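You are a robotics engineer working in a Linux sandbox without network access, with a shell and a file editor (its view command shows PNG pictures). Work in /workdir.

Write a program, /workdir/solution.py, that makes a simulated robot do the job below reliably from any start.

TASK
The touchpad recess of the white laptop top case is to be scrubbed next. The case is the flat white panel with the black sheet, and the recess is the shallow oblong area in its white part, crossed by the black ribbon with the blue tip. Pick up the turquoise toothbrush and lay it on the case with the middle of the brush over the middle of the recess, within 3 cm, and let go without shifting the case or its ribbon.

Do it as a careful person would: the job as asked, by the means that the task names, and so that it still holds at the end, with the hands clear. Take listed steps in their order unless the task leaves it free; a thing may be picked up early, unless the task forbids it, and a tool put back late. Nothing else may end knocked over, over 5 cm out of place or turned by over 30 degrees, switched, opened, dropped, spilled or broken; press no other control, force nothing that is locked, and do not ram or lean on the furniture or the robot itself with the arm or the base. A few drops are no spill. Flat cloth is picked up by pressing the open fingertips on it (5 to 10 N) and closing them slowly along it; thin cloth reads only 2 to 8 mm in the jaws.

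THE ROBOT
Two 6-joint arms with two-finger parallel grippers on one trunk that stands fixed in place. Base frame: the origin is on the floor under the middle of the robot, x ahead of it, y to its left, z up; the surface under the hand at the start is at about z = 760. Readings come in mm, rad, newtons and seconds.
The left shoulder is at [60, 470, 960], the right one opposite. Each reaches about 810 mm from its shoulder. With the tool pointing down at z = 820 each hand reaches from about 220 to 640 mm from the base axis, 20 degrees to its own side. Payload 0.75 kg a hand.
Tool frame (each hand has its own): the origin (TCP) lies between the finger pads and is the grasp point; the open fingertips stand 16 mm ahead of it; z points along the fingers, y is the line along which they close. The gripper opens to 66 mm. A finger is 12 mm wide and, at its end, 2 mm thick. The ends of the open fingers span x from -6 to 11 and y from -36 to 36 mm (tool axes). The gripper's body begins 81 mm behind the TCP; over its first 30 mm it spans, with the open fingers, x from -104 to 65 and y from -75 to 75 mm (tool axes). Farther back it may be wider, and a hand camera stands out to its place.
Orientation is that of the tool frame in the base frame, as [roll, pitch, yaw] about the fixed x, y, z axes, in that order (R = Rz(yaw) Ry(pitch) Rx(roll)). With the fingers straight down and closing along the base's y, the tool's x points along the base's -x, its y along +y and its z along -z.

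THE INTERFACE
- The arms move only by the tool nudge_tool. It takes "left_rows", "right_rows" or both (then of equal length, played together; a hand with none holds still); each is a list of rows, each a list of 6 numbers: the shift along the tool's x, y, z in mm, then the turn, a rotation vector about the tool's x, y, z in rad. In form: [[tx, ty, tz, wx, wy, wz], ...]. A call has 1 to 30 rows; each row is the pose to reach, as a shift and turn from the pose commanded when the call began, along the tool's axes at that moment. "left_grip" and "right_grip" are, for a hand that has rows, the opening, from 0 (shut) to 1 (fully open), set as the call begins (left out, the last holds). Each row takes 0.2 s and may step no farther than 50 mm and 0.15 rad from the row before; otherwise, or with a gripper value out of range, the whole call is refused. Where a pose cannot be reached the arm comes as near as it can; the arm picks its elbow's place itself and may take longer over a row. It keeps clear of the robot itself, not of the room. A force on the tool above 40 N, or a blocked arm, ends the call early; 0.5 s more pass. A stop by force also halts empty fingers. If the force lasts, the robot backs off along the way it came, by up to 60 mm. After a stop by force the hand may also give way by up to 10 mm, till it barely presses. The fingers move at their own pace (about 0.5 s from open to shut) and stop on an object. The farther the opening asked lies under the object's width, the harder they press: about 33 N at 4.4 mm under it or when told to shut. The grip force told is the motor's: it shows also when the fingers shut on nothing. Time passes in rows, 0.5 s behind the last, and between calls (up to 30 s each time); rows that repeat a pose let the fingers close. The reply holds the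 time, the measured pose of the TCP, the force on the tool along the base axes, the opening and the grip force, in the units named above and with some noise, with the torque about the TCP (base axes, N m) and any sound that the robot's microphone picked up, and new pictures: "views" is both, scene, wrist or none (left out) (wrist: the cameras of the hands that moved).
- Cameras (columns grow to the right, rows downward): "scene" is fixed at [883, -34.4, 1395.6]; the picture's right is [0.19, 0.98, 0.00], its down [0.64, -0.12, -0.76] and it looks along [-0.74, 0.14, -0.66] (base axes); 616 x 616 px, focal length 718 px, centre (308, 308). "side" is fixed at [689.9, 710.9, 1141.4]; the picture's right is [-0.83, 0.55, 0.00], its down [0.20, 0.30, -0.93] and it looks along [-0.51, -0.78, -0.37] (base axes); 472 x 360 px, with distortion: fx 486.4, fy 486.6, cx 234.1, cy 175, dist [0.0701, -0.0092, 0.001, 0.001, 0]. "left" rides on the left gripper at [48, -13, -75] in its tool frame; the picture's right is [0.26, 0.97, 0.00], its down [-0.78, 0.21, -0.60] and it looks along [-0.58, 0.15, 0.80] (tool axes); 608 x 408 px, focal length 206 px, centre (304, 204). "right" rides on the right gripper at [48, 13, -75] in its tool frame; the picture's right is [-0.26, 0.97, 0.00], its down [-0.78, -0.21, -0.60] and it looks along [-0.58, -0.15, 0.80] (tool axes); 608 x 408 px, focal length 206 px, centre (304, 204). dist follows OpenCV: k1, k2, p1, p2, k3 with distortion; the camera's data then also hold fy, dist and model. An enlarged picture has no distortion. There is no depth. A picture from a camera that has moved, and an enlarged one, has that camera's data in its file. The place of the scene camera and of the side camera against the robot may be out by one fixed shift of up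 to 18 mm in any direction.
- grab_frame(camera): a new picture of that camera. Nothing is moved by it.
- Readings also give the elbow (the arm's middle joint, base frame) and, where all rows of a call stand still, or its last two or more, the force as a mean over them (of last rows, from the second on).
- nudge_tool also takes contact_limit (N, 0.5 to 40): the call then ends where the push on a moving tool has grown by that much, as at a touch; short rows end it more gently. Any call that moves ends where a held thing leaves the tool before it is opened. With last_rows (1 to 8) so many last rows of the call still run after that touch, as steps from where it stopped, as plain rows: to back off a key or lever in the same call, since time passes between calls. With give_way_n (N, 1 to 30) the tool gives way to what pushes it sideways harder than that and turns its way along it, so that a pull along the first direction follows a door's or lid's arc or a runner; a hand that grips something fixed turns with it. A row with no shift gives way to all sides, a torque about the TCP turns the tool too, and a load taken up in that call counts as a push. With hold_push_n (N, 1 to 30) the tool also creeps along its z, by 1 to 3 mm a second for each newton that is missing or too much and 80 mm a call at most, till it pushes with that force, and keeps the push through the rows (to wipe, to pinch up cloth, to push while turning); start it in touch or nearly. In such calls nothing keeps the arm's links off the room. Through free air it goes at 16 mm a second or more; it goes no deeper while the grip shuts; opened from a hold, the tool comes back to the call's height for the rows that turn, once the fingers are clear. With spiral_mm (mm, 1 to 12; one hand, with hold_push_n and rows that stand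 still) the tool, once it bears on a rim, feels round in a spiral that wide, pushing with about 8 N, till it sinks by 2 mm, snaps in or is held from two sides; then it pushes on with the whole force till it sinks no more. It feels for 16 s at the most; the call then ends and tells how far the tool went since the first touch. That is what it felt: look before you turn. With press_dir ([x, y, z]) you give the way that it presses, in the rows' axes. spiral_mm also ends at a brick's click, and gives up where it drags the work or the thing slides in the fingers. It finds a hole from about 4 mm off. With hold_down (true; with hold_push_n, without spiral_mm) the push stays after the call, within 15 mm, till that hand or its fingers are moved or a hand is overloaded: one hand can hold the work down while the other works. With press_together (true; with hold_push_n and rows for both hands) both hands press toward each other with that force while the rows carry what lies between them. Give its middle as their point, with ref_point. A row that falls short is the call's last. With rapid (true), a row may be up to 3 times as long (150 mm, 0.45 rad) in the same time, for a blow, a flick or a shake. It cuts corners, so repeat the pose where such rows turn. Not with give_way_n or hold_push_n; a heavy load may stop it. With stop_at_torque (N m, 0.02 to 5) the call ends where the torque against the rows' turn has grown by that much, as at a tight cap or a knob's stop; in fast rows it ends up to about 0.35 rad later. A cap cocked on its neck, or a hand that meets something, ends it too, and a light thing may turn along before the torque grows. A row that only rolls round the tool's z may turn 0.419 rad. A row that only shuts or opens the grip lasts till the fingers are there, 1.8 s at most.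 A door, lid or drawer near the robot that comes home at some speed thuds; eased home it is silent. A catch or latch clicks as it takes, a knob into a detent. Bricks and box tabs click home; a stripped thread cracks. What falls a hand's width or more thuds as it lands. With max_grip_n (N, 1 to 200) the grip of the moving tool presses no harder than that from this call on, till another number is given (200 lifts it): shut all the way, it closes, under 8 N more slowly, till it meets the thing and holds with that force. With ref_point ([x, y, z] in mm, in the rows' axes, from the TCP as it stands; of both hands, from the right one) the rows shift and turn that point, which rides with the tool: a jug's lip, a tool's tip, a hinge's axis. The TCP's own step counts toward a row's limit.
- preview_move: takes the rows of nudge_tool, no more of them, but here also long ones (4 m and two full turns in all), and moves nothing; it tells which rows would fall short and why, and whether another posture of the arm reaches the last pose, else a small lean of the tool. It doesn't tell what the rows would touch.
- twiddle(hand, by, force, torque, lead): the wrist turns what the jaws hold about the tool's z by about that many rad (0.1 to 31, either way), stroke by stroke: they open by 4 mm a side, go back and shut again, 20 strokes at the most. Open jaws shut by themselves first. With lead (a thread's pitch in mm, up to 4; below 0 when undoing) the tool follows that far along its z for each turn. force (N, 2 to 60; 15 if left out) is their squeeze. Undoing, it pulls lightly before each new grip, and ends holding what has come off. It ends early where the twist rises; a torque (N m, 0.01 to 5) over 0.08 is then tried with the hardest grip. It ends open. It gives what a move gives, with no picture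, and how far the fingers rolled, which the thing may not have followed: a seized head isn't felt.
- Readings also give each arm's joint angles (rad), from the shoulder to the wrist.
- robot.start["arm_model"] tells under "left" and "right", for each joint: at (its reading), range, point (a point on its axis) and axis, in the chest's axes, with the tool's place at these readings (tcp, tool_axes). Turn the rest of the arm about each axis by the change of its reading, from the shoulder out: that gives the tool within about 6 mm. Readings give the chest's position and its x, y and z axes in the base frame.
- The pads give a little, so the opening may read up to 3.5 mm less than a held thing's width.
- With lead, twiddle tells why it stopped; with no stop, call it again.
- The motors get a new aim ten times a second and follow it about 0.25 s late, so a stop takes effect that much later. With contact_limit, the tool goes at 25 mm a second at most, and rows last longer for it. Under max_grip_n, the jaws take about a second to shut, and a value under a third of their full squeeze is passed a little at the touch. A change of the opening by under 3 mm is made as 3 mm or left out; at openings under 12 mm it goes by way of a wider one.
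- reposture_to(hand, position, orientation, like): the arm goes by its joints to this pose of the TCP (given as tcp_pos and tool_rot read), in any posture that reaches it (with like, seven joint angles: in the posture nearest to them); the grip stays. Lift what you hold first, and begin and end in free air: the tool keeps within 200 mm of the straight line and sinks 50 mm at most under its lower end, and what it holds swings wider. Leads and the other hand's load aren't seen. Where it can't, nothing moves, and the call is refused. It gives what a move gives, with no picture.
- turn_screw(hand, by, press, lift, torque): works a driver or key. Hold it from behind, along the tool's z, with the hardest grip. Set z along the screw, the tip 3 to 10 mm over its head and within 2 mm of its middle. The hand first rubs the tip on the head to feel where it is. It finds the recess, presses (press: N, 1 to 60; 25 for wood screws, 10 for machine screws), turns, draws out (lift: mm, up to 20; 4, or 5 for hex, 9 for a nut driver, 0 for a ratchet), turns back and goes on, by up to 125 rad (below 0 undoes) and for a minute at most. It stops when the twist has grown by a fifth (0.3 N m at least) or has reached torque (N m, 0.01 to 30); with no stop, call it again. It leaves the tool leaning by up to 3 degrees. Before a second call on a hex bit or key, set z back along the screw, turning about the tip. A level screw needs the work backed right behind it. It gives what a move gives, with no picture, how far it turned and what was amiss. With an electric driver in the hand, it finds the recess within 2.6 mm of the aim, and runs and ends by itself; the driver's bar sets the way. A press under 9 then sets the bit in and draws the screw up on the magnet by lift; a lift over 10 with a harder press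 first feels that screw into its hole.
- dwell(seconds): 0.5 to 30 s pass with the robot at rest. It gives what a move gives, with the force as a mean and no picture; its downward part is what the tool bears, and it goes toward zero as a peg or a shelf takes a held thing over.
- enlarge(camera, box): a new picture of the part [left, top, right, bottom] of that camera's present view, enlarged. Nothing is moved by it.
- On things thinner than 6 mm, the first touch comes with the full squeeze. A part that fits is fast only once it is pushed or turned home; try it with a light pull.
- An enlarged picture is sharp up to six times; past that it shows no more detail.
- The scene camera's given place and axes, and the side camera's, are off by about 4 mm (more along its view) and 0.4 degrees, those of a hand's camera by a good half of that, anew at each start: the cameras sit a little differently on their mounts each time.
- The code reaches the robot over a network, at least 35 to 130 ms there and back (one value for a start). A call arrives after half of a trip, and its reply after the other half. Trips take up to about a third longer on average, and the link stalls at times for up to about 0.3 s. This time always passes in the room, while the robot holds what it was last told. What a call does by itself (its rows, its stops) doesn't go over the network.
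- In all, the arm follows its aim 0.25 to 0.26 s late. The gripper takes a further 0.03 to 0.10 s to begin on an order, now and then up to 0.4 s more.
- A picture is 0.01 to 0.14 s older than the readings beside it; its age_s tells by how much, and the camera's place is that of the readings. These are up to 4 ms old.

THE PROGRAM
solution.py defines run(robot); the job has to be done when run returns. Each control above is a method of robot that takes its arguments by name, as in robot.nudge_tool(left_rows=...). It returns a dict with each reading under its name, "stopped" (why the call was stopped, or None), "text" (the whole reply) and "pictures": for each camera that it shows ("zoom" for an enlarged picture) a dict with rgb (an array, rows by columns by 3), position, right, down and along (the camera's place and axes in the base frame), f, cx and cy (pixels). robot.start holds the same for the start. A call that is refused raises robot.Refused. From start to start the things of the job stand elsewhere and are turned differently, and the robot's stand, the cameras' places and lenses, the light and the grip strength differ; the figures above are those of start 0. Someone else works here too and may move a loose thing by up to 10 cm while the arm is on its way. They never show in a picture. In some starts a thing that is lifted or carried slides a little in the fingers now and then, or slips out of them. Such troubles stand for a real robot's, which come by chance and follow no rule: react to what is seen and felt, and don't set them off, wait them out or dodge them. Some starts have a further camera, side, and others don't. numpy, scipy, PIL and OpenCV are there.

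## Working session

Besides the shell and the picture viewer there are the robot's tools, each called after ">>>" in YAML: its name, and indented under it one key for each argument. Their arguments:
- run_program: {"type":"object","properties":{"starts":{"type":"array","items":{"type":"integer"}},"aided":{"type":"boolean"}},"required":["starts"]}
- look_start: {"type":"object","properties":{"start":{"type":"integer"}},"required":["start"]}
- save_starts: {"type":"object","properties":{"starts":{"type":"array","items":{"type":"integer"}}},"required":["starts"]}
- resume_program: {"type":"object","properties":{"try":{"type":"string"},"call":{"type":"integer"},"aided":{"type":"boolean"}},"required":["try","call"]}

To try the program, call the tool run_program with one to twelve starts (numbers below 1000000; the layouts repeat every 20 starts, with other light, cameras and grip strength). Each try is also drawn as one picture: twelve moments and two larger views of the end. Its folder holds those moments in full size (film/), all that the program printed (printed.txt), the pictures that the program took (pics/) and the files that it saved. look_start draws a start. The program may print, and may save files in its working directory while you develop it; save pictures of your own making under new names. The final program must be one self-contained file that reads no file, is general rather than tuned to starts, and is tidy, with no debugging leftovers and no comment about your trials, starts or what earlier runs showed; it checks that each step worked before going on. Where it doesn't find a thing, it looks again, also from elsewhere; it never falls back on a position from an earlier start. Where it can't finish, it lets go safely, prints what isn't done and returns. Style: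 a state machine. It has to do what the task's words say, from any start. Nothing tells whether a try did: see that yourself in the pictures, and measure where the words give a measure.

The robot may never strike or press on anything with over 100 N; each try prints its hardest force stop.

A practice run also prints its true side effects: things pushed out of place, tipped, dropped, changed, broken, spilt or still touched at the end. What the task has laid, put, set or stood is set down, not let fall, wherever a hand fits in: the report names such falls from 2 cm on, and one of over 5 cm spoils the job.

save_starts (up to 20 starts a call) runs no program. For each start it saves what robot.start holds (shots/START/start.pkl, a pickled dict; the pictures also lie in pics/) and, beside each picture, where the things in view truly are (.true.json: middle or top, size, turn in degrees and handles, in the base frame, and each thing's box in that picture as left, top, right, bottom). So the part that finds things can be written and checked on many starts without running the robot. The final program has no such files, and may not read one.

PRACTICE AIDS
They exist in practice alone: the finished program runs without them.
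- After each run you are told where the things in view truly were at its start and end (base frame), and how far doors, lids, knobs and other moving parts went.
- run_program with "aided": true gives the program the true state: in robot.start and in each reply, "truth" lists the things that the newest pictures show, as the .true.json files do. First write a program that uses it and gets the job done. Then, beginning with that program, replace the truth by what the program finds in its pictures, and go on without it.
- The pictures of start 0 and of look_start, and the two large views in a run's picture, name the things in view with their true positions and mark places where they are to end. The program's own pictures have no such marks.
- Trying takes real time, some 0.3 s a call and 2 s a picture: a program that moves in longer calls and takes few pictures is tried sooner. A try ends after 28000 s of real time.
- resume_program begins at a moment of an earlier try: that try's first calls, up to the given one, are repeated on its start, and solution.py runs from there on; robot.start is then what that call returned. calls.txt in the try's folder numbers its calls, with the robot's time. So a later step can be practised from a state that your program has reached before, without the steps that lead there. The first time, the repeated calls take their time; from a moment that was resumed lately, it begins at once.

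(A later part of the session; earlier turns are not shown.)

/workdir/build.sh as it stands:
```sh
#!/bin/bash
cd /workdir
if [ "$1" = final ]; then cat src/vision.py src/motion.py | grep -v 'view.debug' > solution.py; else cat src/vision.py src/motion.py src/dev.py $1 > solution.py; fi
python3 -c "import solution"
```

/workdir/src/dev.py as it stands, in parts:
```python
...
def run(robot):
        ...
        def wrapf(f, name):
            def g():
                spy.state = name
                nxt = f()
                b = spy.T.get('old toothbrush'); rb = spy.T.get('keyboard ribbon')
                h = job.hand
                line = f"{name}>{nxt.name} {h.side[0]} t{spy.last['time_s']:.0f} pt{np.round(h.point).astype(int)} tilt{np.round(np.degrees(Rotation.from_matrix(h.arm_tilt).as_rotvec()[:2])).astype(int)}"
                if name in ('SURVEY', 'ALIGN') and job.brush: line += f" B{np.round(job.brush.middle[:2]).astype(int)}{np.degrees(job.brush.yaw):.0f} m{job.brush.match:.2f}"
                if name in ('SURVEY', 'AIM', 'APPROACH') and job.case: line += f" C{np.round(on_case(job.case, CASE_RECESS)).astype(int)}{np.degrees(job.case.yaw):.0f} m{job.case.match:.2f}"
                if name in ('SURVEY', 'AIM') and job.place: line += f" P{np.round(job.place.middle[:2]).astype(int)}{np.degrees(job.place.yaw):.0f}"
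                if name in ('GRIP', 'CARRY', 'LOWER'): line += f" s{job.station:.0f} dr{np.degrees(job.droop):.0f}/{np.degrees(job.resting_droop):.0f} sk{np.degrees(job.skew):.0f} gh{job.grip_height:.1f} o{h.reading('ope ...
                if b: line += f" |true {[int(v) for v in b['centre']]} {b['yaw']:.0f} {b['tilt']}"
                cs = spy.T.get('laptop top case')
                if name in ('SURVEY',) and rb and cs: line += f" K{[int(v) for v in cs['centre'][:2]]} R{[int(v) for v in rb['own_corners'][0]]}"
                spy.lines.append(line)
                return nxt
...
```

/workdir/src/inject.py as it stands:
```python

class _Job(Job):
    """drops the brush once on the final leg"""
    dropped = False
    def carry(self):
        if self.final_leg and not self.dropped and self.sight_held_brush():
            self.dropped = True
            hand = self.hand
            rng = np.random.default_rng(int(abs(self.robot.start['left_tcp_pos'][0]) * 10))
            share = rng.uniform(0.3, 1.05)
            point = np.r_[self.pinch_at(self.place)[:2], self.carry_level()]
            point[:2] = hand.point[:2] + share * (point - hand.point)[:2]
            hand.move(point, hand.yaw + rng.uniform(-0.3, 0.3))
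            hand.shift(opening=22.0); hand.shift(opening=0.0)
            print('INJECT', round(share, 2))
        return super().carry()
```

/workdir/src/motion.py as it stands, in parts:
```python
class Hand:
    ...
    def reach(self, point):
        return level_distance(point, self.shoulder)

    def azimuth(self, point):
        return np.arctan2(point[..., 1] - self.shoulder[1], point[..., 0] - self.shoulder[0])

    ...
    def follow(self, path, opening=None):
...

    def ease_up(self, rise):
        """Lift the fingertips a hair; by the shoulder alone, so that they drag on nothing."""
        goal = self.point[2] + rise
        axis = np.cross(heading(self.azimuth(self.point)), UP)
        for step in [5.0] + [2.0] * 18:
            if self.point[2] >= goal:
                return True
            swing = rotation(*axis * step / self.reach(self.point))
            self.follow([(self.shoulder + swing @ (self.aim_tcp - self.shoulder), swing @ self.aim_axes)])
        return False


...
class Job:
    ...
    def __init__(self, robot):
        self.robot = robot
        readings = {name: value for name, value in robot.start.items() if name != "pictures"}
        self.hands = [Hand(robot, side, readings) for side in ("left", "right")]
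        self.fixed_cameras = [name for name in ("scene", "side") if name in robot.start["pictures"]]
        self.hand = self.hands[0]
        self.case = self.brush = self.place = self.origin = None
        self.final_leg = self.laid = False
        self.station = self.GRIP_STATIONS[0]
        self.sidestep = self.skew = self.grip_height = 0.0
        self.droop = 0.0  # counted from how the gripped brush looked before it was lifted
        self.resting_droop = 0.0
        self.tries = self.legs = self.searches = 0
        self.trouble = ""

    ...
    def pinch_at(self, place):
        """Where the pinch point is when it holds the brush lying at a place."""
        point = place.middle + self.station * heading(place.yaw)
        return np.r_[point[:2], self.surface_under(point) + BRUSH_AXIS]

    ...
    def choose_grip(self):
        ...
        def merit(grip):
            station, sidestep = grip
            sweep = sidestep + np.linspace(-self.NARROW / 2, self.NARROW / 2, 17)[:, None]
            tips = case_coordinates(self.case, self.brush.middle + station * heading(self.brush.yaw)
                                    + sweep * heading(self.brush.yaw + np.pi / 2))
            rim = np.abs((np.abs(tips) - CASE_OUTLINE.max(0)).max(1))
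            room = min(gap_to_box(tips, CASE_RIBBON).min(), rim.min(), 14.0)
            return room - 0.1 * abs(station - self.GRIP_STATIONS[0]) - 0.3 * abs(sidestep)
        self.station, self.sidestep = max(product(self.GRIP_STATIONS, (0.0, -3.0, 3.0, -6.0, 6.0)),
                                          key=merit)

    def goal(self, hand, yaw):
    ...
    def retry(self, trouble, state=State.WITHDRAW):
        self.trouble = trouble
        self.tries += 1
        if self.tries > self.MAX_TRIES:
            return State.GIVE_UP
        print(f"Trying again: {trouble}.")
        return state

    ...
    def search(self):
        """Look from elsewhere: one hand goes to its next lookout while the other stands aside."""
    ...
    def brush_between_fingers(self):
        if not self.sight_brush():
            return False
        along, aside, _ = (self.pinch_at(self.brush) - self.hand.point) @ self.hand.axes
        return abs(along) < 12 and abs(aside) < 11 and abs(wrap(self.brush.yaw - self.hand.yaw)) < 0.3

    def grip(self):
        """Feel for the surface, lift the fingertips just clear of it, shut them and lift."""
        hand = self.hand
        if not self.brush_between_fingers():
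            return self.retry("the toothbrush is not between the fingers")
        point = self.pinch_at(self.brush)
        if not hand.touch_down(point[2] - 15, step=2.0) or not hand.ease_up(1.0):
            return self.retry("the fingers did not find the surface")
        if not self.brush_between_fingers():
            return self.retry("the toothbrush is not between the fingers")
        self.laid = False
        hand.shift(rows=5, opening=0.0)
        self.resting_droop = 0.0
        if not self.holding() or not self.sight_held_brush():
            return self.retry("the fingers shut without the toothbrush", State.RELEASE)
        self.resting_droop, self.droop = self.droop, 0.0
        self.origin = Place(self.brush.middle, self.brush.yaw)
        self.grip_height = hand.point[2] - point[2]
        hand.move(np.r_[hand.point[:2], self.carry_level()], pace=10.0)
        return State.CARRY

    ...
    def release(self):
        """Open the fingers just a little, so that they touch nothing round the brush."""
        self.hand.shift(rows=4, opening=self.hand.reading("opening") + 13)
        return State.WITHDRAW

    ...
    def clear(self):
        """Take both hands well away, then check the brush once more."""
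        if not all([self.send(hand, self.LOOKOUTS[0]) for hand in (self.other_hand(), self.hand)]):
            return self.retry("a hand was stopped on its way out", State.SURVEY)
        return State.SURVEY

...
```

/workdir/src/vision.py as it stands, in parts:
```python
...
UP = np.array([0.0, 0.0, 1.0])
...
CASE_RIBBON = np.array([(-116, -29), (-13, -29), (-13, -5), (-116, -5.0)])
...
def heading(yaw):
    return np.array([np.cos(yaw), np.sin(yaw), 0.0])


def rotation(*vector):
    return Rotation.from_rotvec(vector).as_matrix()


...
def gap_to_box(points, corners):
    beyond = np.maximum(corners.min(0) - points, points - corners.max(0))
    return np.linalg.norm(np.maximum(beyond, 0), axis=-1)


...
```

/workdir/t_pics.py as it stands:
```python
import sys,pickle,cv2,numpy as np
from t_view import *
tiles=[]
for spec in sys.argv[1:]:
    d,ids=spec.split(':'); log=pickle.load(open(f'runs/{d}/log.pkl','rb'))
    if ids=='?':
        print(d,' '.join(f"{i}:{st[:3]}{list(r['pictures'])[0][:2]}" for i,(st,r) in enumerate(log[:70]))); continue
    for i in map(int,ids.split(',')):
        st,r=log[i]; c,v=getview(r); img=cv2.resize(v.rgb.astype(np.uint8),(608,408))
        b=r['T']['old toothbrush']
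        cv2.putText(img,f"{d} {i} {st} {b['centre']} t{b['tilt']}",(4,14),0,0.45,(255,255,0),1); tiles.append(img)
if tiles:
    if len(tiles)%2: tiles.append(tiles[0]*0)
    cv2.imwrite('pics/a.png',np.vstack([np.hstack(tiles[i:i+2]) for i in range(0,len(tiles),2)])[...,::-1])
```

```bash
cd /workdir && grep -v '^  ' runs/011_start13/trace.txt | sed -n '9,32p'; for s in 16 3 17; do echo == $s; grep -v '^  ' runs/011_start$s/trace.txt | sed -n '/^SURVEY>APPROACH r/,$p' | grep -v -E '^(WITHDRAW|RELEASE|CLEAR|FINISH)'; done; python3 t_pics.py 011_start13:?
```

```text
WITHDRAW>SURVEY l t56 pt[282  -2 854] tilt[1 2] |true [280, -44, 768] -88 0
SURVEY>APPROACH r t56 pt[ 285 -297  983] tilt[ 3 -1] B[277 -51]91 m0.99 C[ 395 -130  769]0 m0.89 P[ 395 -130]90 |true [280, -44, 768] -88 0 K[446, -99] R[330, -104, 766]
APPROACH>ALIGN r t66 pt[278 -21 851] tilt[ 2 -2] C[ 402 -116  766]3 m0.88 |true [280, -44, 768] -88 0
ALIGN>GRIP r t72 pt[282  -3 774] tilt[ 2 -2] B[283 -41]93 m0.98 |true [280, -44, 768] -88 0
GRIP>CARRY r t91 pt[281  -2 812] tilt[ 2 -2] s40 dr0/3 sk-4 gh5.4 o15.2 |true [282, -44, 812] -91 3
CARRY>WITHDRAW r t96 pt[374 -72 821] tilt[ 2 -2] s39 dr-3/3 sk-4 gh5.4 o0.0 |true [379, -114, 774] -84 1
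WITHDRAW>SURVEY r t98 pt[372 -73 853] tilt[ 2 -2] |true [379, -114, 774] -84 1
SURVEY>APPROACH r t98 pt[373 -73 853] tilt[2 0] B[ 376 -124]95 m0.98 C[ 402 -116  765]2 m0.95 P[ 402 -116]92 |true [379, -114, 774] -84 1 K[446, -99] R[330, -104, 776]
APPROACH>ALIGN r t102 pt[378 -87 860] tilt[2 0] C[ 402 -116  765]2 m0.95 |true [379, -114, 774] -84 1
ALIGN>GRIP r t107 pt[386 -72 782] tilt[2 0] B[ 383 -111]98 m0.98 |true [379, -114, 774] -84 1
GRIP>RELEASE r t120 pt[385 -71 784] tilt[2 0] s36 dr0/0 sk-4 gh5.4 o0.0 |true [379, -114, 774] -84 1
RELEASE>WITHDRAW r t122 pt[385 -71 784] tilt[2 0] |true [379, -114, 774] -84 1
WITHDRAW>SURVEY r t125 pt[386 -71 850] tilt[2 0] |true [379, -114, 774] -84 1
SURVEY>APPROACH r t125 pt[386 -71 850] tilt[2 0] B[ 376 -125]95 m0.98 C[ 402 -117  764]2 m0.94 P[ 402 -117]92 |true [379, -114, 774] -84 1 K[446, -99] R[330, -104, 776]
APPROACH>ALIGN r t129 pt[380 -85 866] tilt[2 0] C[ 402 -116  765]2 m0.95 |true [379, -114, 774] -84 1
ALIGN>GRIP r t134 pt[385 -73 783] tilt[2 0] B[ 382 -112]98 m0.98 |true [379, -114, 774] -84 1
GRIP>RELEASE r t144 pt[384 -73 782] tilt[2 0] s36 dr0/0 sk-4 gh5.4 o0.0 |true [379, -114, 774] -84 1
RELEASE>WITHDRAW r t146 pt[384 -72 782] tilt[2 0] |true [379, -114, 774] -84 1
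WITHDRAW>SURVEY r t149 pt[385 -73 853] tilt[2 0] |true [379, -114, 774] -84 1
SURVEY>APPROACH r t149 pt[385 -73 853] tilt[2 0] B[ 376 -124]95 m0.98 C[ 402 -117  764]2 m0.95 P[ 402 -117]92 |true [379, -114, 774] -84 1 K[446, -99] R[331, -104, 776]
APPROACH>ALIGN r t153 pt[380 -85 866] tilt[2 0] C[ 402 -116  765]2 m0.95 |true [379, -114, 774] -84 1
ALIGN>GRIP r t158 pt[385 -72 784] tilt[2 0] B[ 382 -111]98 m0.98 |true [379, -114, 774] -84 1
GRIP>RELEASE r t169 pt[384 -73 782] tilt[2 0] s36 dr0/0 sk-4 gh5.4 o0.0 |true [379, -114, 774] -83 1
RELEASE>WITHDRAW r t171 pt[384 -72 782] tilt[2 0] |true [379, -114, 774] -83 1
== 16
SURVEY>APPROACH r t47 pt[ 285 -296  984] tilt[2 1] B[248 -22]95 m0.96 C[ 393 -119  767]0 m0.98 P[ 393 -119]90 |true [259, -26, 767] -86 90 K[446, -99] R[330, -104, 766]
APPROACH>ALIGN r t57 pt[244  10 852] tilt[2 0] C[ 392 -123  767]-2 m0.65 |true [259, -26, 767] -86 90
ALIGN>GRIP r t62 pt[264   9 773] tilt[2 0] B[264 -27]92 m0.98 |true [259, -26, 767] -86 90
GRIP>CARRY r t81 pt[264  10 812] tilt[2 0] s35 dr0/-0 sk-0 gh4.1 o7.0 |true [262, -25, 812] -87 89
CARRY>WITHDRAW r t86 pt[347 -49 819] tilt[2 0] s34 dr-3/-0 sk-0 gh4.1 o0.0 |true [339, -77, 767] -93 90
SURVEY>APPROACH r t88 pt[346 -50 852] tilt[2 1] B[328 -77]88 m0.95 C[ 393 -120  768]0 m0.98 P[ 393 -120]90 |true [339, -77, 767] -93 90 K[446, -99] R[332, -104, 760]
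APPROACH>ALIGN r t91 pt[327 -38 859] tilt[2 1] C[ 396 -122  766]-2 m0.83 |true [339, -77, 767] -93 90
ALIGN>GRIP r t96 pt[348 -44 772] tilt[2 1] B[344 -80]86 m0.97 |true [339, -77, 767] -93 90
GRIP>CARRY r t113 pt[348 -44 819] tilt[2 1] s32 dr0/-3 sk1 gh8.8 o7.0 |true [343, -77, 816] -93 88
CARRY>AIM r t115 pt[394 -84 823] tilt[2 1] s32 dr0/-3 sk0 gh8.8 o7.0 |true [390, -117, 819] -89 88
AIM>LOWER r t115 pt[394 -84 823] tilt[3 1] C[ 398 -126  764]-3 m0.88 P[ 398 -125]87 |true [390, -117, 819] -89 88
LOWER>RELEASE r t129 pt[401 -94 778] tilt[3 1] s33 dr3/-3 sk0 gh8.8 o7.0 |true [396, -127, 774] -91 88
SURVEY>CLEAR r t135 pt[401 -92 856] tilt[2 1] B[ 386 -126]90 m0.94 C[ 389 -120  767]-2 m0.98 P[ 398 -126]87 |true [396, -127, 773] -91 86 K[443, -103] R[328, -102, 764]
SURVEY>FINISH r t143 pt[ 284 -295  996] tilt[3 1] B[ 386 -126]90 m0.95 C[ 389 -120  767]-2 m0.98 P[ 398 -126]87 |true [396, -127, 773] -91 86 K[443, -103] R[328, -102, 764]
== 3
SURVEY>APPROACH r t68 pt[ 285 -296  985] tilt[5 1] B[335 -33]89 m0.99 C[ 457 -123  770]-0 m0.94 P[ 457 -123]90 |true [329, -34, 768] -91 0 K[496, -99] R[380, -104, 766]
APPROACH>ALIGN r t78 pt[335  -2 853] tilt[4 1] C[ 448 -128  768]-1 m0.93 |true [329, -34, 768] -91 0
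ALIGN>GRIP r t84 pt[333  -5 776] tilt[4 1] B[332 -42]88 m0.98 |true [329, -34, 768] -91 0
GRIP>CARRY r t99 pt[333  -4 814] tilt[4 1] s38 dr0/3 sk-1 gh3.0 o14.3 |true [331, -33, 815] -93 3
CARRY>WITHDRAW r t105 pt[412 -63 801] tilt[4 1] s37 dr0/3 sk-2 gh3.0 o0.0 |true [411, -93, 775] -90 6
SURVEY>APPROACH r t106 pt[413 -61 856] tilt[5 2] B[419 -99]90 m0.96 C[ 457 -122  769]-0 m0.85 P[ 457 -122]90 |true [411, -93, 775] -90 6 K[496, -99] R[381, -104, 777]
APPROACH>ALIGN r t109 pt[420 -62 872] tilt[5 2] C[ 452 -127  768]0 m0.92 |true [411, -93, 775] -90 6
ALIGN>GRIP r t114 pt[415 -65 780] tilt[5 2] B[ 414 -101]89 m0.98 |true [411, -93, 775] -90 6
GRIP>CARRY r t132 pt[413 -65 815] tilt[5 2] s35 dr0/3 sk-0 gh4.2 o0.0 |true [439, -84, 773] -88 98
CARRY>WITHDRAW r t132 pt[413 -65 815] tilt[5 2] s35 dr0/3 sk-0 gh4.2 o0.0 |true [439, -84, 773] -88 98
SURVEY>APPROACH r t133 pt[415 -64 856] tilt[5 2] B[445 -94]92 m0.95 C[ 459 -122  769]-0 m0.86 P[ 459 -122]90 |true [439, -84, 773] -88 98 K[498, -98] R[382, -103, 768]
APPROACH>ALIGN r t136 pt[439 -60 860] tilt[4 2] C[ 454 -127  767]0 m0.93 |true [439, -84, 773] -88 98
ALIGN>GRIP r t141 pt[443 -59 779] tilt[4 2] B[445 -94]92 m0.96 |true [439, -84, 773] -88 98
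GRIP>CARRY r t158 pt[443 -58 815] tilt[4 2] s33 dr0/-3 sk0 gh3.1 o7.1 |true [441, -83, 815] -87 89
CARRY>AIM r t159 pt[460 -89 818] tilt[4 2] s31 dr0/-3 sk0 gh3.1 o6.9 |true [455, -113, 818] -91 89
AIM>LOWER r t159 pt[460 -89 818] tilt[5 1] C[ 453 -130  766]0 m0.88 P[ 453 -128]90 |true [455, -113, 818] -91 89
LOWER>RELEASE r t174 pt[ 454 -101  774] tilt[5 2] s31 dr0/-3 sk0 gh3.1 o6.9 |true [450, -125, 773] -89 89
SURVEY>CLEAR r t179 pt[ 454 -101  855] tilt[4 2] B[ 458 -131]91 m0.94 C[ 449 -127  767]-0 m0.93 P[ 455 -128]90 |true [447, -126, 773] -90 83 K[493, -98] R[377, -103, 769]
SURVEY>FINISH r t186 pt[ 285 -296  997] tilt[4 2] B[ 458 -129]91 m0.95 C[ 454 -122  770]-0 m0.93 P[ 455 -128]90 |true [447, -126, 773] -90 83 K[493, -98] R[377, -103, 769]
== 17
SURVEY>APPROACH r t56 pt[ 284 -298  982] tilt[ 1 -1] B[356 -37]89 m0.94 C[ 461 -170  768]0 m0.94 P[ 461 -170]90 |true [344, -37, 768] -91 0 K[496, -149] R[380, -154, 766]
APPROACH>ALIGN r t66 pt[355  -4 851] tilt[0 0] C[ 445 -171  767]-1 m0.87 |true [344, -37, 768] -91 0
ALIGN>GRIP r t72 pt[347  -1 773] tilt[0 0] B[346 -36]88 m0.98 |true [344, -37, 768] -91 0
GRIP>CARRY r t86 pt[346   0 810] tilt[0 0] s36 dr0/3 sk-1 gh0.7 o14.5 |true [345, -36, 813] -91 2
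CARRY>WITHDRAW r t92 pt[433 -99 816] tilt[0 0] s37 dr0/3 sk-1 gh0.7 o0.0 |true [432, -135, 774] -89 3
SURVEY>APPROACH r t94 pt[ 433 -100  850] tilt[0 0] B[ 435 -134]90 m0.98 C[ 461 -170  767]0 m0.87 P[ 461 -170]90 |true [432, -135, 774] -89 3 K[496, -149] R[380, -154, 768]
APPROACH>ALIGN r t98 pt[ 436 -104  845] tilt[0 0] C[ 451 -171  765]-1 m0.93 |true [432, -135, 774] -89 3
ALIGN>GRIP r t104 pt[436 -99 783] tilt[0 0] B[ 435 -135]90 m0.98 |true [432, -135, 774] -89 3
GRIP>CARRY r t120 pt[435 -97 811] tilt[0 0] s37 dr0/3 sk-2 gh0.8 o16.2 |true [434, -128, 786] -90 10
CARRY>LOWER r t120 pt[435 -97 811] tilt[0 0] s37 dr0/3 sk-2 gh0.8 o16.2 |true [426, -124, 785] -100 33
LOWER>WITHDRAW r t122 pt[436 -96 811] tilt[0 0] s37 dr0/3 sk-2 gh0.8 o0.0 |true [422, -122, 774] -97 4
SURVEY>APPROACH r t123 pt[438 -96 858] tilt[0 0] B[ 434 -122]83 m0.97 C[ 461 -170  767]0 m0.86 P[ 461 -170]90 |true [422, -122, 774] -97 4 K[495, -149] R[380, -154, 772]
APPROACH>ALIGN r t127 pt[441 -93 855] tilt[0 0] C[ 451 -171  765]-1 m0.92 |true [422, -122, 774] -97 4
ALIGN>GRIP r t132 pt[434 -87 780] tilt[0 0] B[ 424 -122]82 m0.98 |true [422, -122, 774] -97 4
GRIP>CARRY r t149 pt[433 -87 813] tilt[0 0] s37 dr0/3 sk-2 gh-0.5 o14.5 |true [428, -122, 817] -98 3
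CARRY>AIM r t151 pt[ 460 -133  817] tilt[0 0] s37 dr0/3 sk-2 gh-0.5 o14.5 |true [461, -168, 820] -88 3
AIM>LOWER r t151 pt[ 460 -133  817] tilt[0 1] C[ 452 -171  766]-1 m0.95 P[ 452 -171]89 |true [461, -168, 820] -88 3
LOWER>RELEASE r t170 pt[ 453 -134  772] tilt[0 0] s36 dr0/3 sk-2 gh-0.5 o14.5 |true [454, -170, 774] -89 1
SURVEY>CLEAR r t175 pt[ 455 -132  854] tilt[0 0] B[ 466 -169]91 m0.97 C[ 452 -170  765]-1 m0.93 P[ 452 -173]90 |true [454, -170, 774] -89 5 K[496, -149] R[381, -154, 767]
SURVEY>FINISH r t183 pt[ 284 -297  997] tilt[ 1 -1] B[ 466 -169]91 m0.97 C[ 461 -170  768]0 m0.94 P[ 452 -173]90 |true [454, -170, 774] -89 5 K[496, -149] R[381, -154, 767]
011_start13 0:SURsc 1:SURsi 2:SURle 3:SURri 4:APPle 5:ALIle 6:ALIle 7:GRIle 8:GRIle 9:GRIle 10:CARle 11:CARle 12:LOWle 13:SURsc 14:SURsi 15:SURle 16:SURri 17:APPri 18:ALIri 19:ALIri 20:GRIri 21:GRIri 22:GRIri 23:CARri 24:SURsc 25:SURsi 26:SURle 27:SURri 28:APPri 29:ALIri 30:ALIri 31:GRIri 32:GRIri 33:SURsc 34:SURsi 35:SURle 36:SURri 37:APPri 38:ALIri 39:ALIri 40:GRIri 41:GRIri 42:SURsc 43:SURsi 44:SURle 45:SURri 46:APPri 47:ALIri 48:ALIri 49:GRIri 50:GRIri 51:SURsc 52:SURsi 53:SURle 54:SURri 55:APPri 56:ALIri 57:ALIri 58:GRIri 59:GRIri 60:SURsc 61:SURsi 62:SURle 63:SURri 64:APPri 65:ALIri 66:ALIri 67:GRIri 68:GRIri 69:SURsc
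```

```bash
cd /workdir && python3 t_pics.py 011_start13:28,30,31,32; awk '/SURVEY>APPROACH r t98/,/GRIP>RELEASE r t120/' runs/011_start13/trace.txt;  awk '/APPROACH>ALIGN r t136/,/SURVEY>CLEAR/' runs/011_start3/trace.txt | tail -22
```

```text
SURVEY>APPROACH r t98 pt[373 -73 853] tilt[2 0] B[ 376 -124]95 m0.98 C[ 402 -116  765]2 m0.95 P[ 402 -116]92 |true [379, -114, 774] -84 1 K[446, -99] R[330, -104, 776]
  APPROACH r t101.9 at [378.6 -86.7 871.3] r499 lag -4.5 -18.3 F [0.0, 1.1, -8.8] o 66.0 
APPROACH>ALIGN r t102 pt[378 -87 860] tilt[2 0] C[ 402 -116  765]2 m0.95 |true [379, -114, 774] -84 1
  ALIGN    r t103.8 at [383.  -80.4 825.6] r506 lag -1.4 4.6 F [-9.8, -12.5, 2.9] o 66.0 
  ALIGN    r t105.5 at [383.4 -74.  808. ] r511 lag -1.2 4.6 F [-11.9, -14.1, 3.1] o 32.0 
  ALIGN    r t107.0 at [385.4 -71.9 792.9] r514 lag 2.0 6.5 F [-3.3, -3.0, 4.3] o 32.0 
ALIGN>GRIP r t107 pt[386 -72 782] tilt[2 0] B[ 383 -111]98 m0.98 |true [379, -114, 774] -84 1
  GRIP     r t108.3 at [385.3 -71.8 791.4] r514 lag 2.0 7.0 F [-3.4, -3.3, 5.0] o 32.0 
  GRIP     r t109.5 at [385.5 -71.5 791.2] r515 lag 2.3 8.8 F [-4.1, -5.5, 8.5] o 32.2 
  GRIP     r t110.3 at [385.4 -71.5 791.3] r515 lag 2.3 4.1 F [-0.9, -1.0, 3.6] o 32.0 
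  GRIP     r t111.1 at [385.2 -71.6 791.4] r514 lag 0.4 -0.8 F [-3.7, -3.6, -0.1] o 32.0 
  GRIP     r t111.9 at [385.3 -71.5 791.3] r515 lag -0.1 -2.9 F [3.2, 3.6, -0.4] o 32.0 
  GRIP     r t112.6 at [385.2 -71.6 791.5] r514 lag -0.9 -4.7 F [1.1, 1.1, -2.3] o 32.0 
  GRIP     r t113.4 at [385.2 -71.6 791.4] r514 lag -1.5 -6.8 F [7.9, 10.2, -1.9] o 32.0 
  GRIP     r t114.2 at [385.1 -71.7 791.5] r514 lag -2.3 -8.7 F [6.0, 6.6, -4.2] o 32.0 
  GRIP     r t115.0 at [384.9 -71.9 791.4] r514 lag -3.2 -10.8 F [12.2, 15.0, -3.0] o 32.0 
  GRIP     r t115.8 at [384.9 -71.9 791.6] r514 lag -3.8 -12.6 F [5.0, 8.3, -5.0] o 32.0 
  GRIP     r t116.6 at [384.8 -71.8 791.8] r514 lag -4.4 -14.4 F [11.8, 15.6, -5.7] o 32.0 
  GRIP     r t117.3 at [385.2 -71.5 791.9] r514 lag -4.5 -16.4 F [8.9, 11.9, -7.2] o 32.0 
  GRIP     r t118.1 at [384.4 -72.4 792.6] r513 lag -6.3 -17.7 F [5.4, 8.0, -7.3] o 32.0 
  GRIP     r t120.0 at [385.  -71.1 794.7] r515 lag -4.9 -15.6 F [3.8, 5.9, -6.4] o 0.0 
GRIP>RELEASE r t120 pt[385 -71 784] tilt[2 0] s36 dr0/0 sk-4 gh5.4 o0.0 |true [379, -114, 774] -84 1
  GRIP     r t157.5 at [443.4 -58.2 825.6] r563 lag -4.8 -18.4 F [-5.1, -5.2, -8.4] o 7.1 
GRIP>CARRY r t158 pt[443 -58 815] tilt[4 2] s33 dr0/-3 sk0 gh3.1 o7.1 |true [441, -83, 815] -87 89
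  CARRY    r t159.4 at [459.9 -88.5 829.3] r553 lag -3.0 -14.7 F [23.4, 22.4, -3.1] o 6.9 
CARRY>AIM r t159 pt[460 -89 818] tilt[4 2] s31 dr0/-3 sk0 gh3.1 o6.9 |true [455, -113, 818] -91 89
AIM>LOWER r t159 pt[460 -89 818] tilt[5 1] C[ 453 -130  766]0 m0.88 P[ 453 -128]90 |true [455, -113, 818] -91 89
  LOWER    r t162.0 at [454.5 -97.8 807.4] r542 lag -2.3 -13.4 F [20.8, 18.5, -3.8] o 6.9 
  LOWER    r t163.9 at [ 452.8 -102.4  791. ] r538 lag -1.1 4.9 F [-16.4, -15.9, 2.3] o 6.9 
  LOWER    r t165.1 at [ 452.9 -102.4  790. ] r538 lag -1.0 5.4 F [-12.8, -13.2, 3.2] o 6.9 
  LOWER    r t166.5 at [ 453.1 -102.1  788.7] r538 lag -0.6 5.6 F [-12.8, -12.5, 3.3] o 6.9 
  LOWER    r t167.8 at [ 453.3 -101.7  787.6] r539 lag -0.2 6.0 F [-12.0, -11.6, 3.9] o 6.9 
  LOWER    r t169.0 at [ 453.4 -101.5  785.6] r539 lag -0.0 5.5 F [-10.1, -10.9, 3.3] o 6.9 
  LOWER    r t170.2 at [ 454.1 -100.7  785.5] r540 lag 1.0 6.9 F [-4.3, -3.5, 4.2] o 6.9 
  LOWER    r t171.4 at [ 454.2 -100.6  785.2] r540 lag 1.2 8.1 F [-14.9, -12.4, 5.8] o 6.9 
  LOWER    r t172.6 at [ 454.5 -100.6  785.1] r540 lag 1.4 9.5 F [-3.9, -4.5, 6.8] o 6.9 
  LOWER    r t173.5 at [ 454.  -101.   785.2] r540 lag 0.8 2.6 F [-11.1, -9.4, 2.5] o 6.9 
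LOWER>RELEASE r t174 pt[ 454 -101  774] tilt[5 2] s31 dr0/-3 sk0 gh3.1 o6.9 |true [450, -125, 773] -89 89
  RELEASE  r t175.1 at [ 453.7 -101.7  785.6] r539 lag 0.1 3.0 F [-14.2, -13.8, 2.1] o 19.9 
RELEASE>WITHDRAW r t175 pt[ 454 -102  775] tilt[5 2] |true [447, -126, 773] -90 83
  WITHDRAW r t176.7 at [ 453.2 -101.   811.8] r539 lag -5.9 -17.8 F [-2.6, -3.7, -8.7] o 19.9 
  WITHDRAW r t178.7 at [ 454.6 -100.7  866.2] r540 lag -4.6 -17.6 F [-3.9, -3.4, -8.4] o 65.7 
WITHDRAW>SURVEY r t179 pt[ 454 -101  855] tilt[5 2] |true [447, -126, 773] -90 83
SURVEY>CLEAR r t179 pt[ 454 -101  855] tilt[4 2] B[ 458 -131]91 m0.94 C[ 449 -127  767]-0 m0.93 P[ 455 -128]90 |true [447, -126, 773] -90 83 K[493, -98] R[377, -103, 769]
```

View /workdir/pics/a.png

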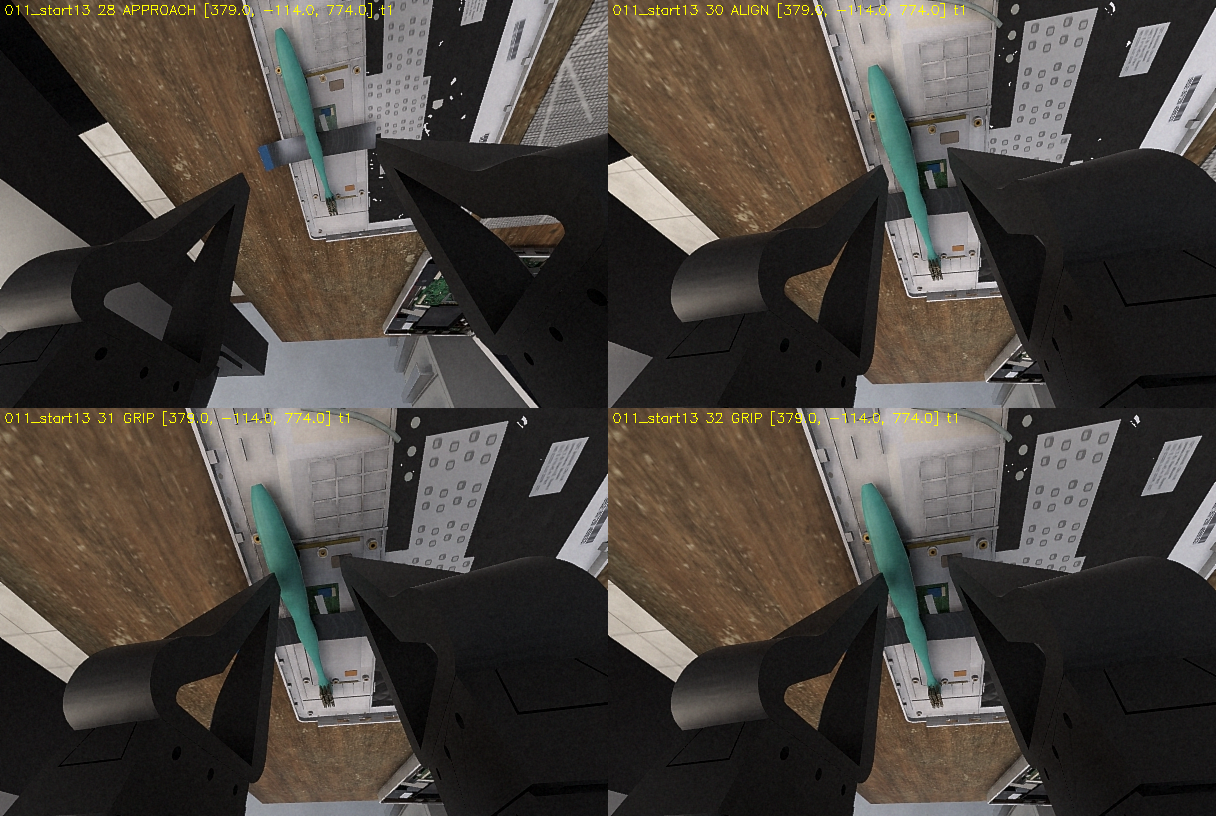

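```bash
cd /workdir && cat t_case.py; python3 t_case.py 011_start3; python3 t_case.py 011_start16;  awk '/SURVEY>APPROACH r t88/,/GRIP>CARRY r t113/' runs/011_start16/trace.txt
```

```text
import sys,pickle,cv2,numpy as np
from solution import *
run_=sys.argv[1]
log=pickle.load(open(f'runs/{run_}/log.pkl','rb'))
for i,(st,r) in enumerate(log):
    c=list(r['pictures'])[0]
    T=r['T']
    print(i,st,c,T.get('laptop top case',{}).get('centre'),T.get('laptop top case',{}).get('yaw'),T.get('keyboard ribbon',{}).get('centre'))
0 SURVEY scene [496.0, -99.0, 767.0] -90.0 [431.0, -116.0, 769.0]
1 SURVEY side [496.0, -99.0, 767.0] -90.0 [431.0, -116.0, 769.0]
2 SURVEY left [496.0, -99.0, 767.0] -90.0 [431.0, -116.0, 769.0]
3 SURVEY right [496.0, -99.0, 767.0] -90.0 [431.0, -116.0, 769.0]
4 APPROACH left [496.0, -99.0, 767.0] -90.0 [431.0, -116.0, 769.0]
5 ALIGN left [496.0, -99.0, 767.0] -90.0 [431.0, -116.0, 769.0]
6 SURVEY scene [496.0, -99.0, 767.0] -90.0 [431.0, -116.0, 769.0]
7 SURVEY side [496.0, -99.0, 767.0] -90.0 [431.0, -116.0, 769.0]
8 SURVEY left [496.0, -99.0, 767.0] -90.0 [431.0, -116.0, 769.0]
9 SURVEY right [496.0, -99.0, 767.0] -90.0 [431.0, -116.0, 769.0]
10 APPROACH left [496.0, -99.0, 767.0] -90.0 [431.0, -116.0, 769.0]
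11 ALIGN left [496.0, -99.0, 767.0] -90.0 [431.0, -116.0, 769.0]
12 ALIGN left [496.0, -99.0, 767.0] -90.0 [431.0, -116.0, 769.0]
13 GRIP left [496.0, -99.0, 767.0] -90.0 [431.0, -116.0, 769.0]
14 GRIP left [496.0, -99.0, 767.0] -90.0 [431.0, -116.0, 769.0]
15 GRIP left [496.0, -99.0, 767.0] -90.0 [431.0, -116.0, 769.0]
16 CARRY left [496.0, -99.0, 767.0] -90.0 [431.0, -116.0, 769.0]
17 CARRY left [496.0, -99.0, 767.0] -90.0 [431.0, -116.0, 769.0]
18 CARRY left [496.0, -99.0, 767.0] -90.0 [431.0, -116.0, 769.0]
19 LOWER left [496.0, -99.0, 767.0] -90.0 [431.0, -116.0, 769.0]
20 SURVEY scene [496.0, -99.0, 767.0] -90.0 [431.0, -116.0, 769.0]
21 SURVEY side [496.0, -99.0, 767.0] -90.0 [431.0, -116.0, 769.0]
22 SURVEY left [496.0, -99.0, 767.0] -90.0 [431.0, -116.0, 769.0]
23 SURVEY right [496.0, -99.0, 767.0] -90.0 [431.0, -116.0, 769.0]
24 APPROACH right [496.0, -99.0, 767.0] -90.0 [431.0, -116.0, 769.0]
25 ALIGN right [496.0, -99.0, 767.0] -90.0 [431.0, -116.0, 769.0]
26 ALIGN right [496.0, -99.0, 767.0] -90.0 [431.0, -116.0, 769.0]
27 GRIP right [496.0, -99.0, 767.0] -90.0 [431.0, -116.0, 769.0]
28 GRIP right [496.0, -99.0, 767.0] -90.0 [431.0, -116.0, 769.0]
29 GRIP right [496.0, -99.0, 767.0] -90.0 [431.0, -116.0, 769.0]
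30 CARRY right [496.0, -99.0, 767.0] -90.0 [431.0, -116.0, 769.0]
31 SURVEY scene [496.0, -99.0, 767.0] -90.0 [431.0, -116.0, 768.0]
32 SURVEY side [496.0, -99.0, 767.0] -90.0 [431.0, -116.0, 768.0]
33 SURVEY left [496.0, -99.0, 767.0] -90.0 [431.0, -116.0, 768.0]
34 SURVEY right [496.0, -99.0, 767.0] -90.0 [431.0, -116.0, 768.0]
35 APPROACH right [496.0, -99.0, 767.0] -90.0 [431.0, -116.0, 768.0]
36 ALIGN right [496.0, -99.0, 767.0] -90.0 [431.0, -116.0, 768.0]
37 ALIGN right [496.0, -99.0, 767.0] -90.0 [431.0, -116.0, 768.0]
38 GRIP right [496.0, -99.0, 767.0] -90.0 [431.0, -116.0, 768.0]
39 GRIP right [496.0, -98.0, 767.0] -90.0 [432.0, -115.0, 768.0]
40 GRIP right [498.0, -98.0, 767.0] -90.0 [433.0, -115.0, 768.0]
41 SURVEY scene [498.0, -98.0, 767.0] -90.0 [433.0, -115.0, 768.0]
42 SURVEY side [498.0, -98.0, 767.0] -90.0 [433.0, -115.0, 768.0]
43 SURVEY left [498.0, -98.0, 767.0] -90.0 [433.0, -115.0, 768.0]
44 SURVEY right [498.0, -98.0, 767.0] -90.0 [433.0, -115.0, 768.0]
45 APPROACH right [498.0, -98.0, 767.0] -90.0 [433.0, -115.0, 768.0]
46 ALIGN right [498.0, -98.0, 767.0] -90.0 [433.0, -115.0, 768.0]
47 ALIGN right [498.0, -98.0, 767.0] -90.0 [433.0, -115.0, 768.0]
48 GRIP right [498.0, -98.0, 767.0] -90.0 [433.0, -115.0, 768.0]
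49 GRIP right [498.0, -98.0, 767.0] -90.0 [433.0, -115.0, 768.0]
50 GRIP right [498.0, -98.0, 767.0] -90.0 [433.0, -115.0, 768.0]
51 CARRY right [498.0, -98.0, 767.0] -90.0 [433.0, -115.0, 768.0]
52 CARRY right [498.0, -98.0, 767.0] -90.0 [433.0, -115.0, 768.0]
53 LOWER right [498.0, -98.0, 767.0] -90.0 [433.0, -115.0, 768.0]
54 SURVEY scene [493.0, -98.0, 767.0] -90.0 [429.0, -115.0, 768.0]
55 SURVEY side [493.0, -98.0, 767.0] -90.0 [429.0, -115.0, 768.0]
56 SURVEY left [493.0, -98.0, 767.0] -90.0 [429.0, -115.0, 768.0]
57 SURVEY right [493.0, -98.0, 767.0] -90.0 [429.0, -115.0, 768.0]
58 SURVEY scene [493.0, -98.0, 767.0] -90.0 [429.0, -115.0, 768.0]
59 SURVEY side [493.0, -98.0, 767.0] -90.0 [429.0, -115.0, 768.0]
60 SURVEY left [493.0, -98.0, 767.0] -90.0 [429.0, -115.0, 768.0]
61 SURVEY right [493.0, -98.0, 767.0] -90.0 [429.0, -115.0, 768.0]
0 SURVEY scene [446.0, -99.0, 767.0] -90.0 [381.0, -116.0, 769.0]
1 SURVEY side [446.0, -99.0, 767.0] -90.0 [381.0, -116.0, 769.0]
2 SURVEY left [446.0, -99.0, 767.0] -90.0 [381.0, -116.0, 769.0]
3 SURVEY right [446.0, -99.0, 767.0] -90.0 [381.0, -116.0, 769.0]
4 APPROACH left [446.0, -99.0, 767.0] -90.0 [381.0, -116.0, 769.0]
5 ALIGN left [446.0, -99.0, 767.0] -90.0 [381.0, -116.0, 769.0]
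6 SURVEY scene [446.0, -99.0, 767.0] -90.0 [381.0, -116.0, 769.0]
7 SURVEY side [446.0, -99.0, 767.0] -90.0 [381.0, -116.0, 769.0]
8 SURVEY left [446.0, -99.0, 767.0] -90.0 [381.0, -116.0, 769.0]
9 SURVEY right [446.0, -99.0, 767.0] -90.0 [381.0, -116.0, 769.0]
10 APPROACH left [446.0, -99.0, 767.0] -90.0 [381.0, -116.0, 769.0]
11 ALIGN left [446.0, -99.0, 767.0] -90.0 [381.0, -116.0, 769.0]
12 ALIGN left [446.0, -99.0, 767.0] -90.0 [381.0, -116.0, 769.0]
13 ALIGN left [446.0, -99.0, 767.0] -90.0 [381.0, -116.0, 769.0]
14 GRIP left [446.0, -99.0, 767.0] -90.0 [381.0, -116.0, 769.0]
15 GRIP left [446.0, -99.0, 767.0] -90.0 [381.0, -116.0, 769.0]
16 GRIP left [446.0, -99.0, 767.0] -90.0 [381.0, -116.0, 769.0]
17 CARRY left [446.0, -99.0, 767.0] -90.0 [381.0, -116.0, 769.0]
18 CARRY left [446.0, -99.0, 767.0] -90.0 [381.0, -116.0, 769.0]
19 SURVEY scene [446.0, -99.0, 767.0] -90.0 [381.0, -116.0, 769.0]
20 SURVEY side [446.0, -99.0, 767.0] -90.0 [381.0, -116.0, 769.0]
21 SURVEY left [446.0, -99.0, 767.0] -90.0 [381.0, -116.0, 769.0]
22 SURVEY right [446.0, -99.0, 767.0] -90.0 [381.0, -116.0, 769.0]
23 APPROACH right [446.0, -99.0, 767.0] -90.0 [381.0, -116.0, 769.0]
24 ALIGN right [446.0, -99.0, 767.0] -90.0 [381.0, -116.0, 769.0]
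25 ALIGN right [446.0, -99.0, 767.0] -90.0 [381.0, -116.0, 769.0]
26 GRIP right [446.0, -99.0, 767.0] -90.0 [381.0, -116.0, 769.0]
27 GRIP right [446.0, -99.0, 767.0] -90.0 [381.0, -116.0, 769.0]
28 GRIP right [446.0, -99.0, 767.0] -90.0 [381.0, -116.0, 769.0]
29 CARRY right [446.0, -99.0, 767.0] -90.0 [381.0, -116.0, 769.0]
30 SURVEY scene [446.0, -99.0, 767.0] -90.0 [382.0, -116.0, 769.0]
31 SURVEY side [446.0, -99.0, 767.0] -90.0 [382.0, -116.0, 769.0]
32 SURVEY left [446.0, -99.0, 767.0] -90.0 [382.0, -116.0, 769.0]
33 SURVEY right [446.0, -99.0, 767.0] -90.0 [382.0, -116.0, 769.0]
34 APPROACH right [446.0, -99.0, 767.0] -90.0 [382.0, -116.0, 769.0]
35 ALIGN right [446.0, -99.0, 767.0] -90.0 [382.0, -116.0, 769.0]
36 ALIGN right [446.0, -99.0, 767.0] -90.0 [382.0, -116.0, 769.0]
37 GRIP right [446.0, -99.0, 767.0] -90.0 [382.0, -116.0, 769.0]
38 GRIP right [446.0, -99.0, 767.0] -90.0 [382.0, -116.0, 769.0]
39 GRIP right [442.0, -103.0, 767.0] -93.0 [378.0, -117.0, 769.0]
40 CARRY right [442.0, -103.0, 767.0] -93.0 [378.0, -117.0, 768.0]
41 CARRY right [442.0, -103.0, 767.0] -93.0 [378.0, -117.0, 768.0]
42 LOWER right [442.0, -103.0, 767.0] -93.0 [378.0, -117.0, 768.0]
43 SURVEY scene [443.0, -103.0, 767.0] -93.0 [378.0, -117.0, 768.0]
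44 SURVEY side [443.0, -103.0, 767.0] -93.0 [378.0, -117.0, 768.0]
45 SURVEY left [443.0, -103.0, 767.0] -93.0 [378.0, -117.0, 768.0]
46 SURVEY right [443.0, -103.0, 767.0] -93.0 [378.0, -117.0, 768.0]
47 SURVEY scene [443.0, -103.0, 767.0] -93.0 [378.0, -117.0, 768.0]
48 SURVEY side [443.0, -103.0, 767.0] -93.0 [378.0, -117.0, 768.0]
49 SURVEY left [443.0, -103.0, 767.0] -93.0 [378.0, -117.0, 768.0]
50 SURVEY right [443.0, -103.0, 767.0] -93.0 [378.0, -117.0, 768.0]
SURVEY>APPROACH r t88 pt[346 -50 852] tilt[2 1] B[328 -77]88 m0.95 C[ 393 -120  768]0 m0.98 P[ 393 -120]90 |true [339, -77, 767] -93 90 K[446, -99] R[332, -104, 760]
  APPROACH r t90.9 at [327.  -37.9 869.9] r508 lag -0.1 -14.3 F [10.8, 15.4, -3.7] o 66.0 
APPROACH>ALIGN r t91 pt[327 -38 859] tilt[2 1] C[ 396 -122  766]-2 m0.83 |true [339, -77, 767] -93 90
  ALIGN    r t92.8 at [344.2 -43.2 821.8] r513 lag 3.0 7.8 F [0.5, 0.3, 5.5] o 66.0 
  ALIGN    r t94.5 at [347.2 -44.5 802.6] r513 lag 2.8 9.4 F [1.2, 2.9, 4.8] o 31.9 
  ALIGN    r t96.0 at [347.4 -44.3 782.8] r514 lag 3.1 8.2 F [1.0, 2.6, 5.6] o 31.9 
ALIGN>GRIP r t96 pt[348 -44 772] tilt[2 1] B[344 -80]86 m0.97 |true [339, -77, 767] -93 90
  GRIP     r t97.3 at [347.6 -44.3 780.5] r514 lag 3.2 7.9 F [0.5, 0.2, 7.7] o 31.9 
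  GRIP     r t98.4 at [347.8 -44.3 780.5] r514 lag 3.3 9.9 F [-0.6, 0.2, 10.4] o 31.7 
  GRIP     r t99.2 at [347.8 -44.3 780.5] r514 lag 3.3 4.9 F [7.2, 11.3, 5.5] o 31.9 
  GRIP     r t100.0 at [347.8 -44.3 780.6] r514 lag 1.5 0.0 F [6.9, 11.1, 2.0] o 31.9 
  GRIP     r t100.7 at [347.5 -44.5 780.7] r514 lag 0.5 -1.9 F [-2.8, -2.3, -0.8] o 32.2 
  GRIP     r t101.5 at [347.5 -44.9 780.8] r513 lag -0.5 -3.8 F [1.2, 3.5, -1.0] o 31.9 
  GRIP     r t102.3 at [346.9 -46.  780.8] r512 lag -2.5 -5.8 F [3.8, 6.6, -1.8] o 31.9 
  GRIP     r t103.1 at [347.2 -45.7 780.8] r512 lag -2.7 -7.8 F [3.9, 6.4, -4.0] o 31.9 
  GRIP     r t104.1 at [346.7 -46.3 781.1] r512 lag -4.2 -9.5 F [1.9, 4.8, -2.7] o 31.9 
  GRIP     r t104.8 at [347.2 -45.7 781.2] r512 lag -4.0 -11.4 F [3.5, 5.0, -3.9] o 31.9 
  GRIP     r t105.6 at [347.1 -45.5 781.3] r513 lag -4.6 -13.3 F [6.2, 8.5, -4.9] o 31.9 
  GRIP     r t106.3 at [347.5 -45.4 781.5] r513 lag -4.9 -15.1 F [9.5, 12.0, -6.2] o 31.9 
  GRIP     r t107.1 at [348.1 -45.2 782.5] r513 lag -5.0 -16.2 F [10.0, 12.1, -7.1] o 31.9 
  GRIP     r t111.1 at [348.  -44.4 784.8] r514 lag -4.4 -13.9 F [3.8, 6.3, -0.4] o 7.0 
  GRIP     r t113.3 at [348.6 -43.5 830.1] r515 lag -5.1 -17.0 F [-0.4, -0.3, -8.8] o 7.0 
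GRIP>CARRY r t113 pt[348 -44 819] tilt[2 1] s32 dr0/-3 sk1 gh8.8 o7.0 |true [343, -77, 816] -93 88
```

```bash
cd /workdir && python3 - <<'E'
p='src/motion.py'; s=open(p).read()
def rep(a,b):
    global s
    assert s.count(a)==1,(s.count(a),a)
    s=s.replace(a,b)
rep('''    def ease_up(self, rise):
        """Lift the fingertips a hair; by the shoulder alone, so that they drag on nothing."""
        goal = self.point[2] + rise
        axis = np.cross(heading(self.azimuth(self.point)), UP)
        for step in [5.0] + [2.0] * 18:
            if self.point[2] >= goal:
                return True
            swing = rotation(*axis * step / self.reach(self.point))
            self.follow([(self.shoulder + swing @ (self.aim_tcp - self.shoulder), swing @ self.aim_axes)])
        return False
''','''    def unload(self, rise):
        """Raise the aim by the shoulder alone, so that the fingertips drag on nothing."""
        axis = np.cross(heading(self.azimuth(self.point)), UP)
        swing = rotation(*axis * rise / self.reach(self.point))
        self.follow([(self.shoulder + swing @ (self.aim_tcp - self.shoulder), swing @ self.aim_axes)])

    def ease_up(self, rise):
        """Lift the fingertips a hair, feeling through the joints' friction."""
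        goal = self.point[2] + rise
        for step in [5.0] + [2.0] * 18:
            if self.point[2] >= goal:
                return True
            self.unload(step)
        return False
''')
rep('''        """Open the fingers just a little, so that they touch nothing round the brush."""
''','''        """Take the push off, and open the fingers just a little, so that they touch nothing."""
        self.hand.unload(9.0)
''')
rep('''            room = min(gap_to_box(tips, CASE_RIBBON).min(), rim.min(), 14.0)
            return room - 0.1 * abs(station - self.GRIP_STATIONS[0]) - 0.3 * abs(sidestep)
        self.station, self.sidestep = max(product(self.GRIP_STATIONS, (0.0, -3.0, 3.0, -6.0, 6.0)),
                                          key=merit)
''','''            room = min(gap_to_box(tips, CASE_RIBBON).min(), rim.min(), 14.0)
            return (2 * np.sqrt(14 * room) - 0.15 * abs(station - self.GRIP_STATIONS[0])
                    - 1.5 * abs(sidestep) - 10 * self.failed_grips.count(grip))
        self.station, self.sidestep = max(product(self.GRIP_STATIONS, (0.0, -3.0, 3.0)), key=merit)
''')
rep('''        self.resting_droop = 0.0
        self.tries''','''        self.resting_droop = 0.0
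        self.failed_grips = []
        self.tries''')
rep('''        hand = self.hand
        if not self.brush_between_fingers():
            return self.retry("the toothbrush is not between the fingers")
        point = self.pinch_at(self.brush)
''','''        hand = self.hand
        self.failed_grips.append((self.station, self.sidestep))
        if not self.brush_between_fingers():
            return self.retry("the toothbrush is not between the fingers")
        point = self.pinch_at(self.brush)
''')
rep('''        self.resting_droop, self.droop = self.droop, 0.0
''','''        self.resting_droop, self.droop = self.droop, 0.0
        self.failed_grips.clear()
''')
open(p,'w').write(s)
p='src/dev.py'; s=open(p).read()
rep("if name in ('SURVEY',) and rb and cs:","if name in ('SURVEY','GRIP','AIM','LOWER','RELEASE') and rb and cs:")
open(p,'w').write(s)
E
./build.sh src/inject.py
cat > t_sum.py <<'E'
import sys,glob,pickle,re,numpy as np
for d in sorted(d for p in sys.argv[1:] for d in glob.glob('runs/'+p+'*')):
    L=[l for l in open(d+'/trace.txt') if l[0]!=' ']
    ks=[(l.split()[0],re.search(r'K\[(.*?)\]',l)[1]) for l in L if ' K[' in l]
    ch=[f"{b[0]}:{b[1]}" for a,b in zip(ks,ks[1:]) if a[1]!=b[1]]
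    print(d[5:],ks[0][1],ch)
E
```

```text
(no output)
```

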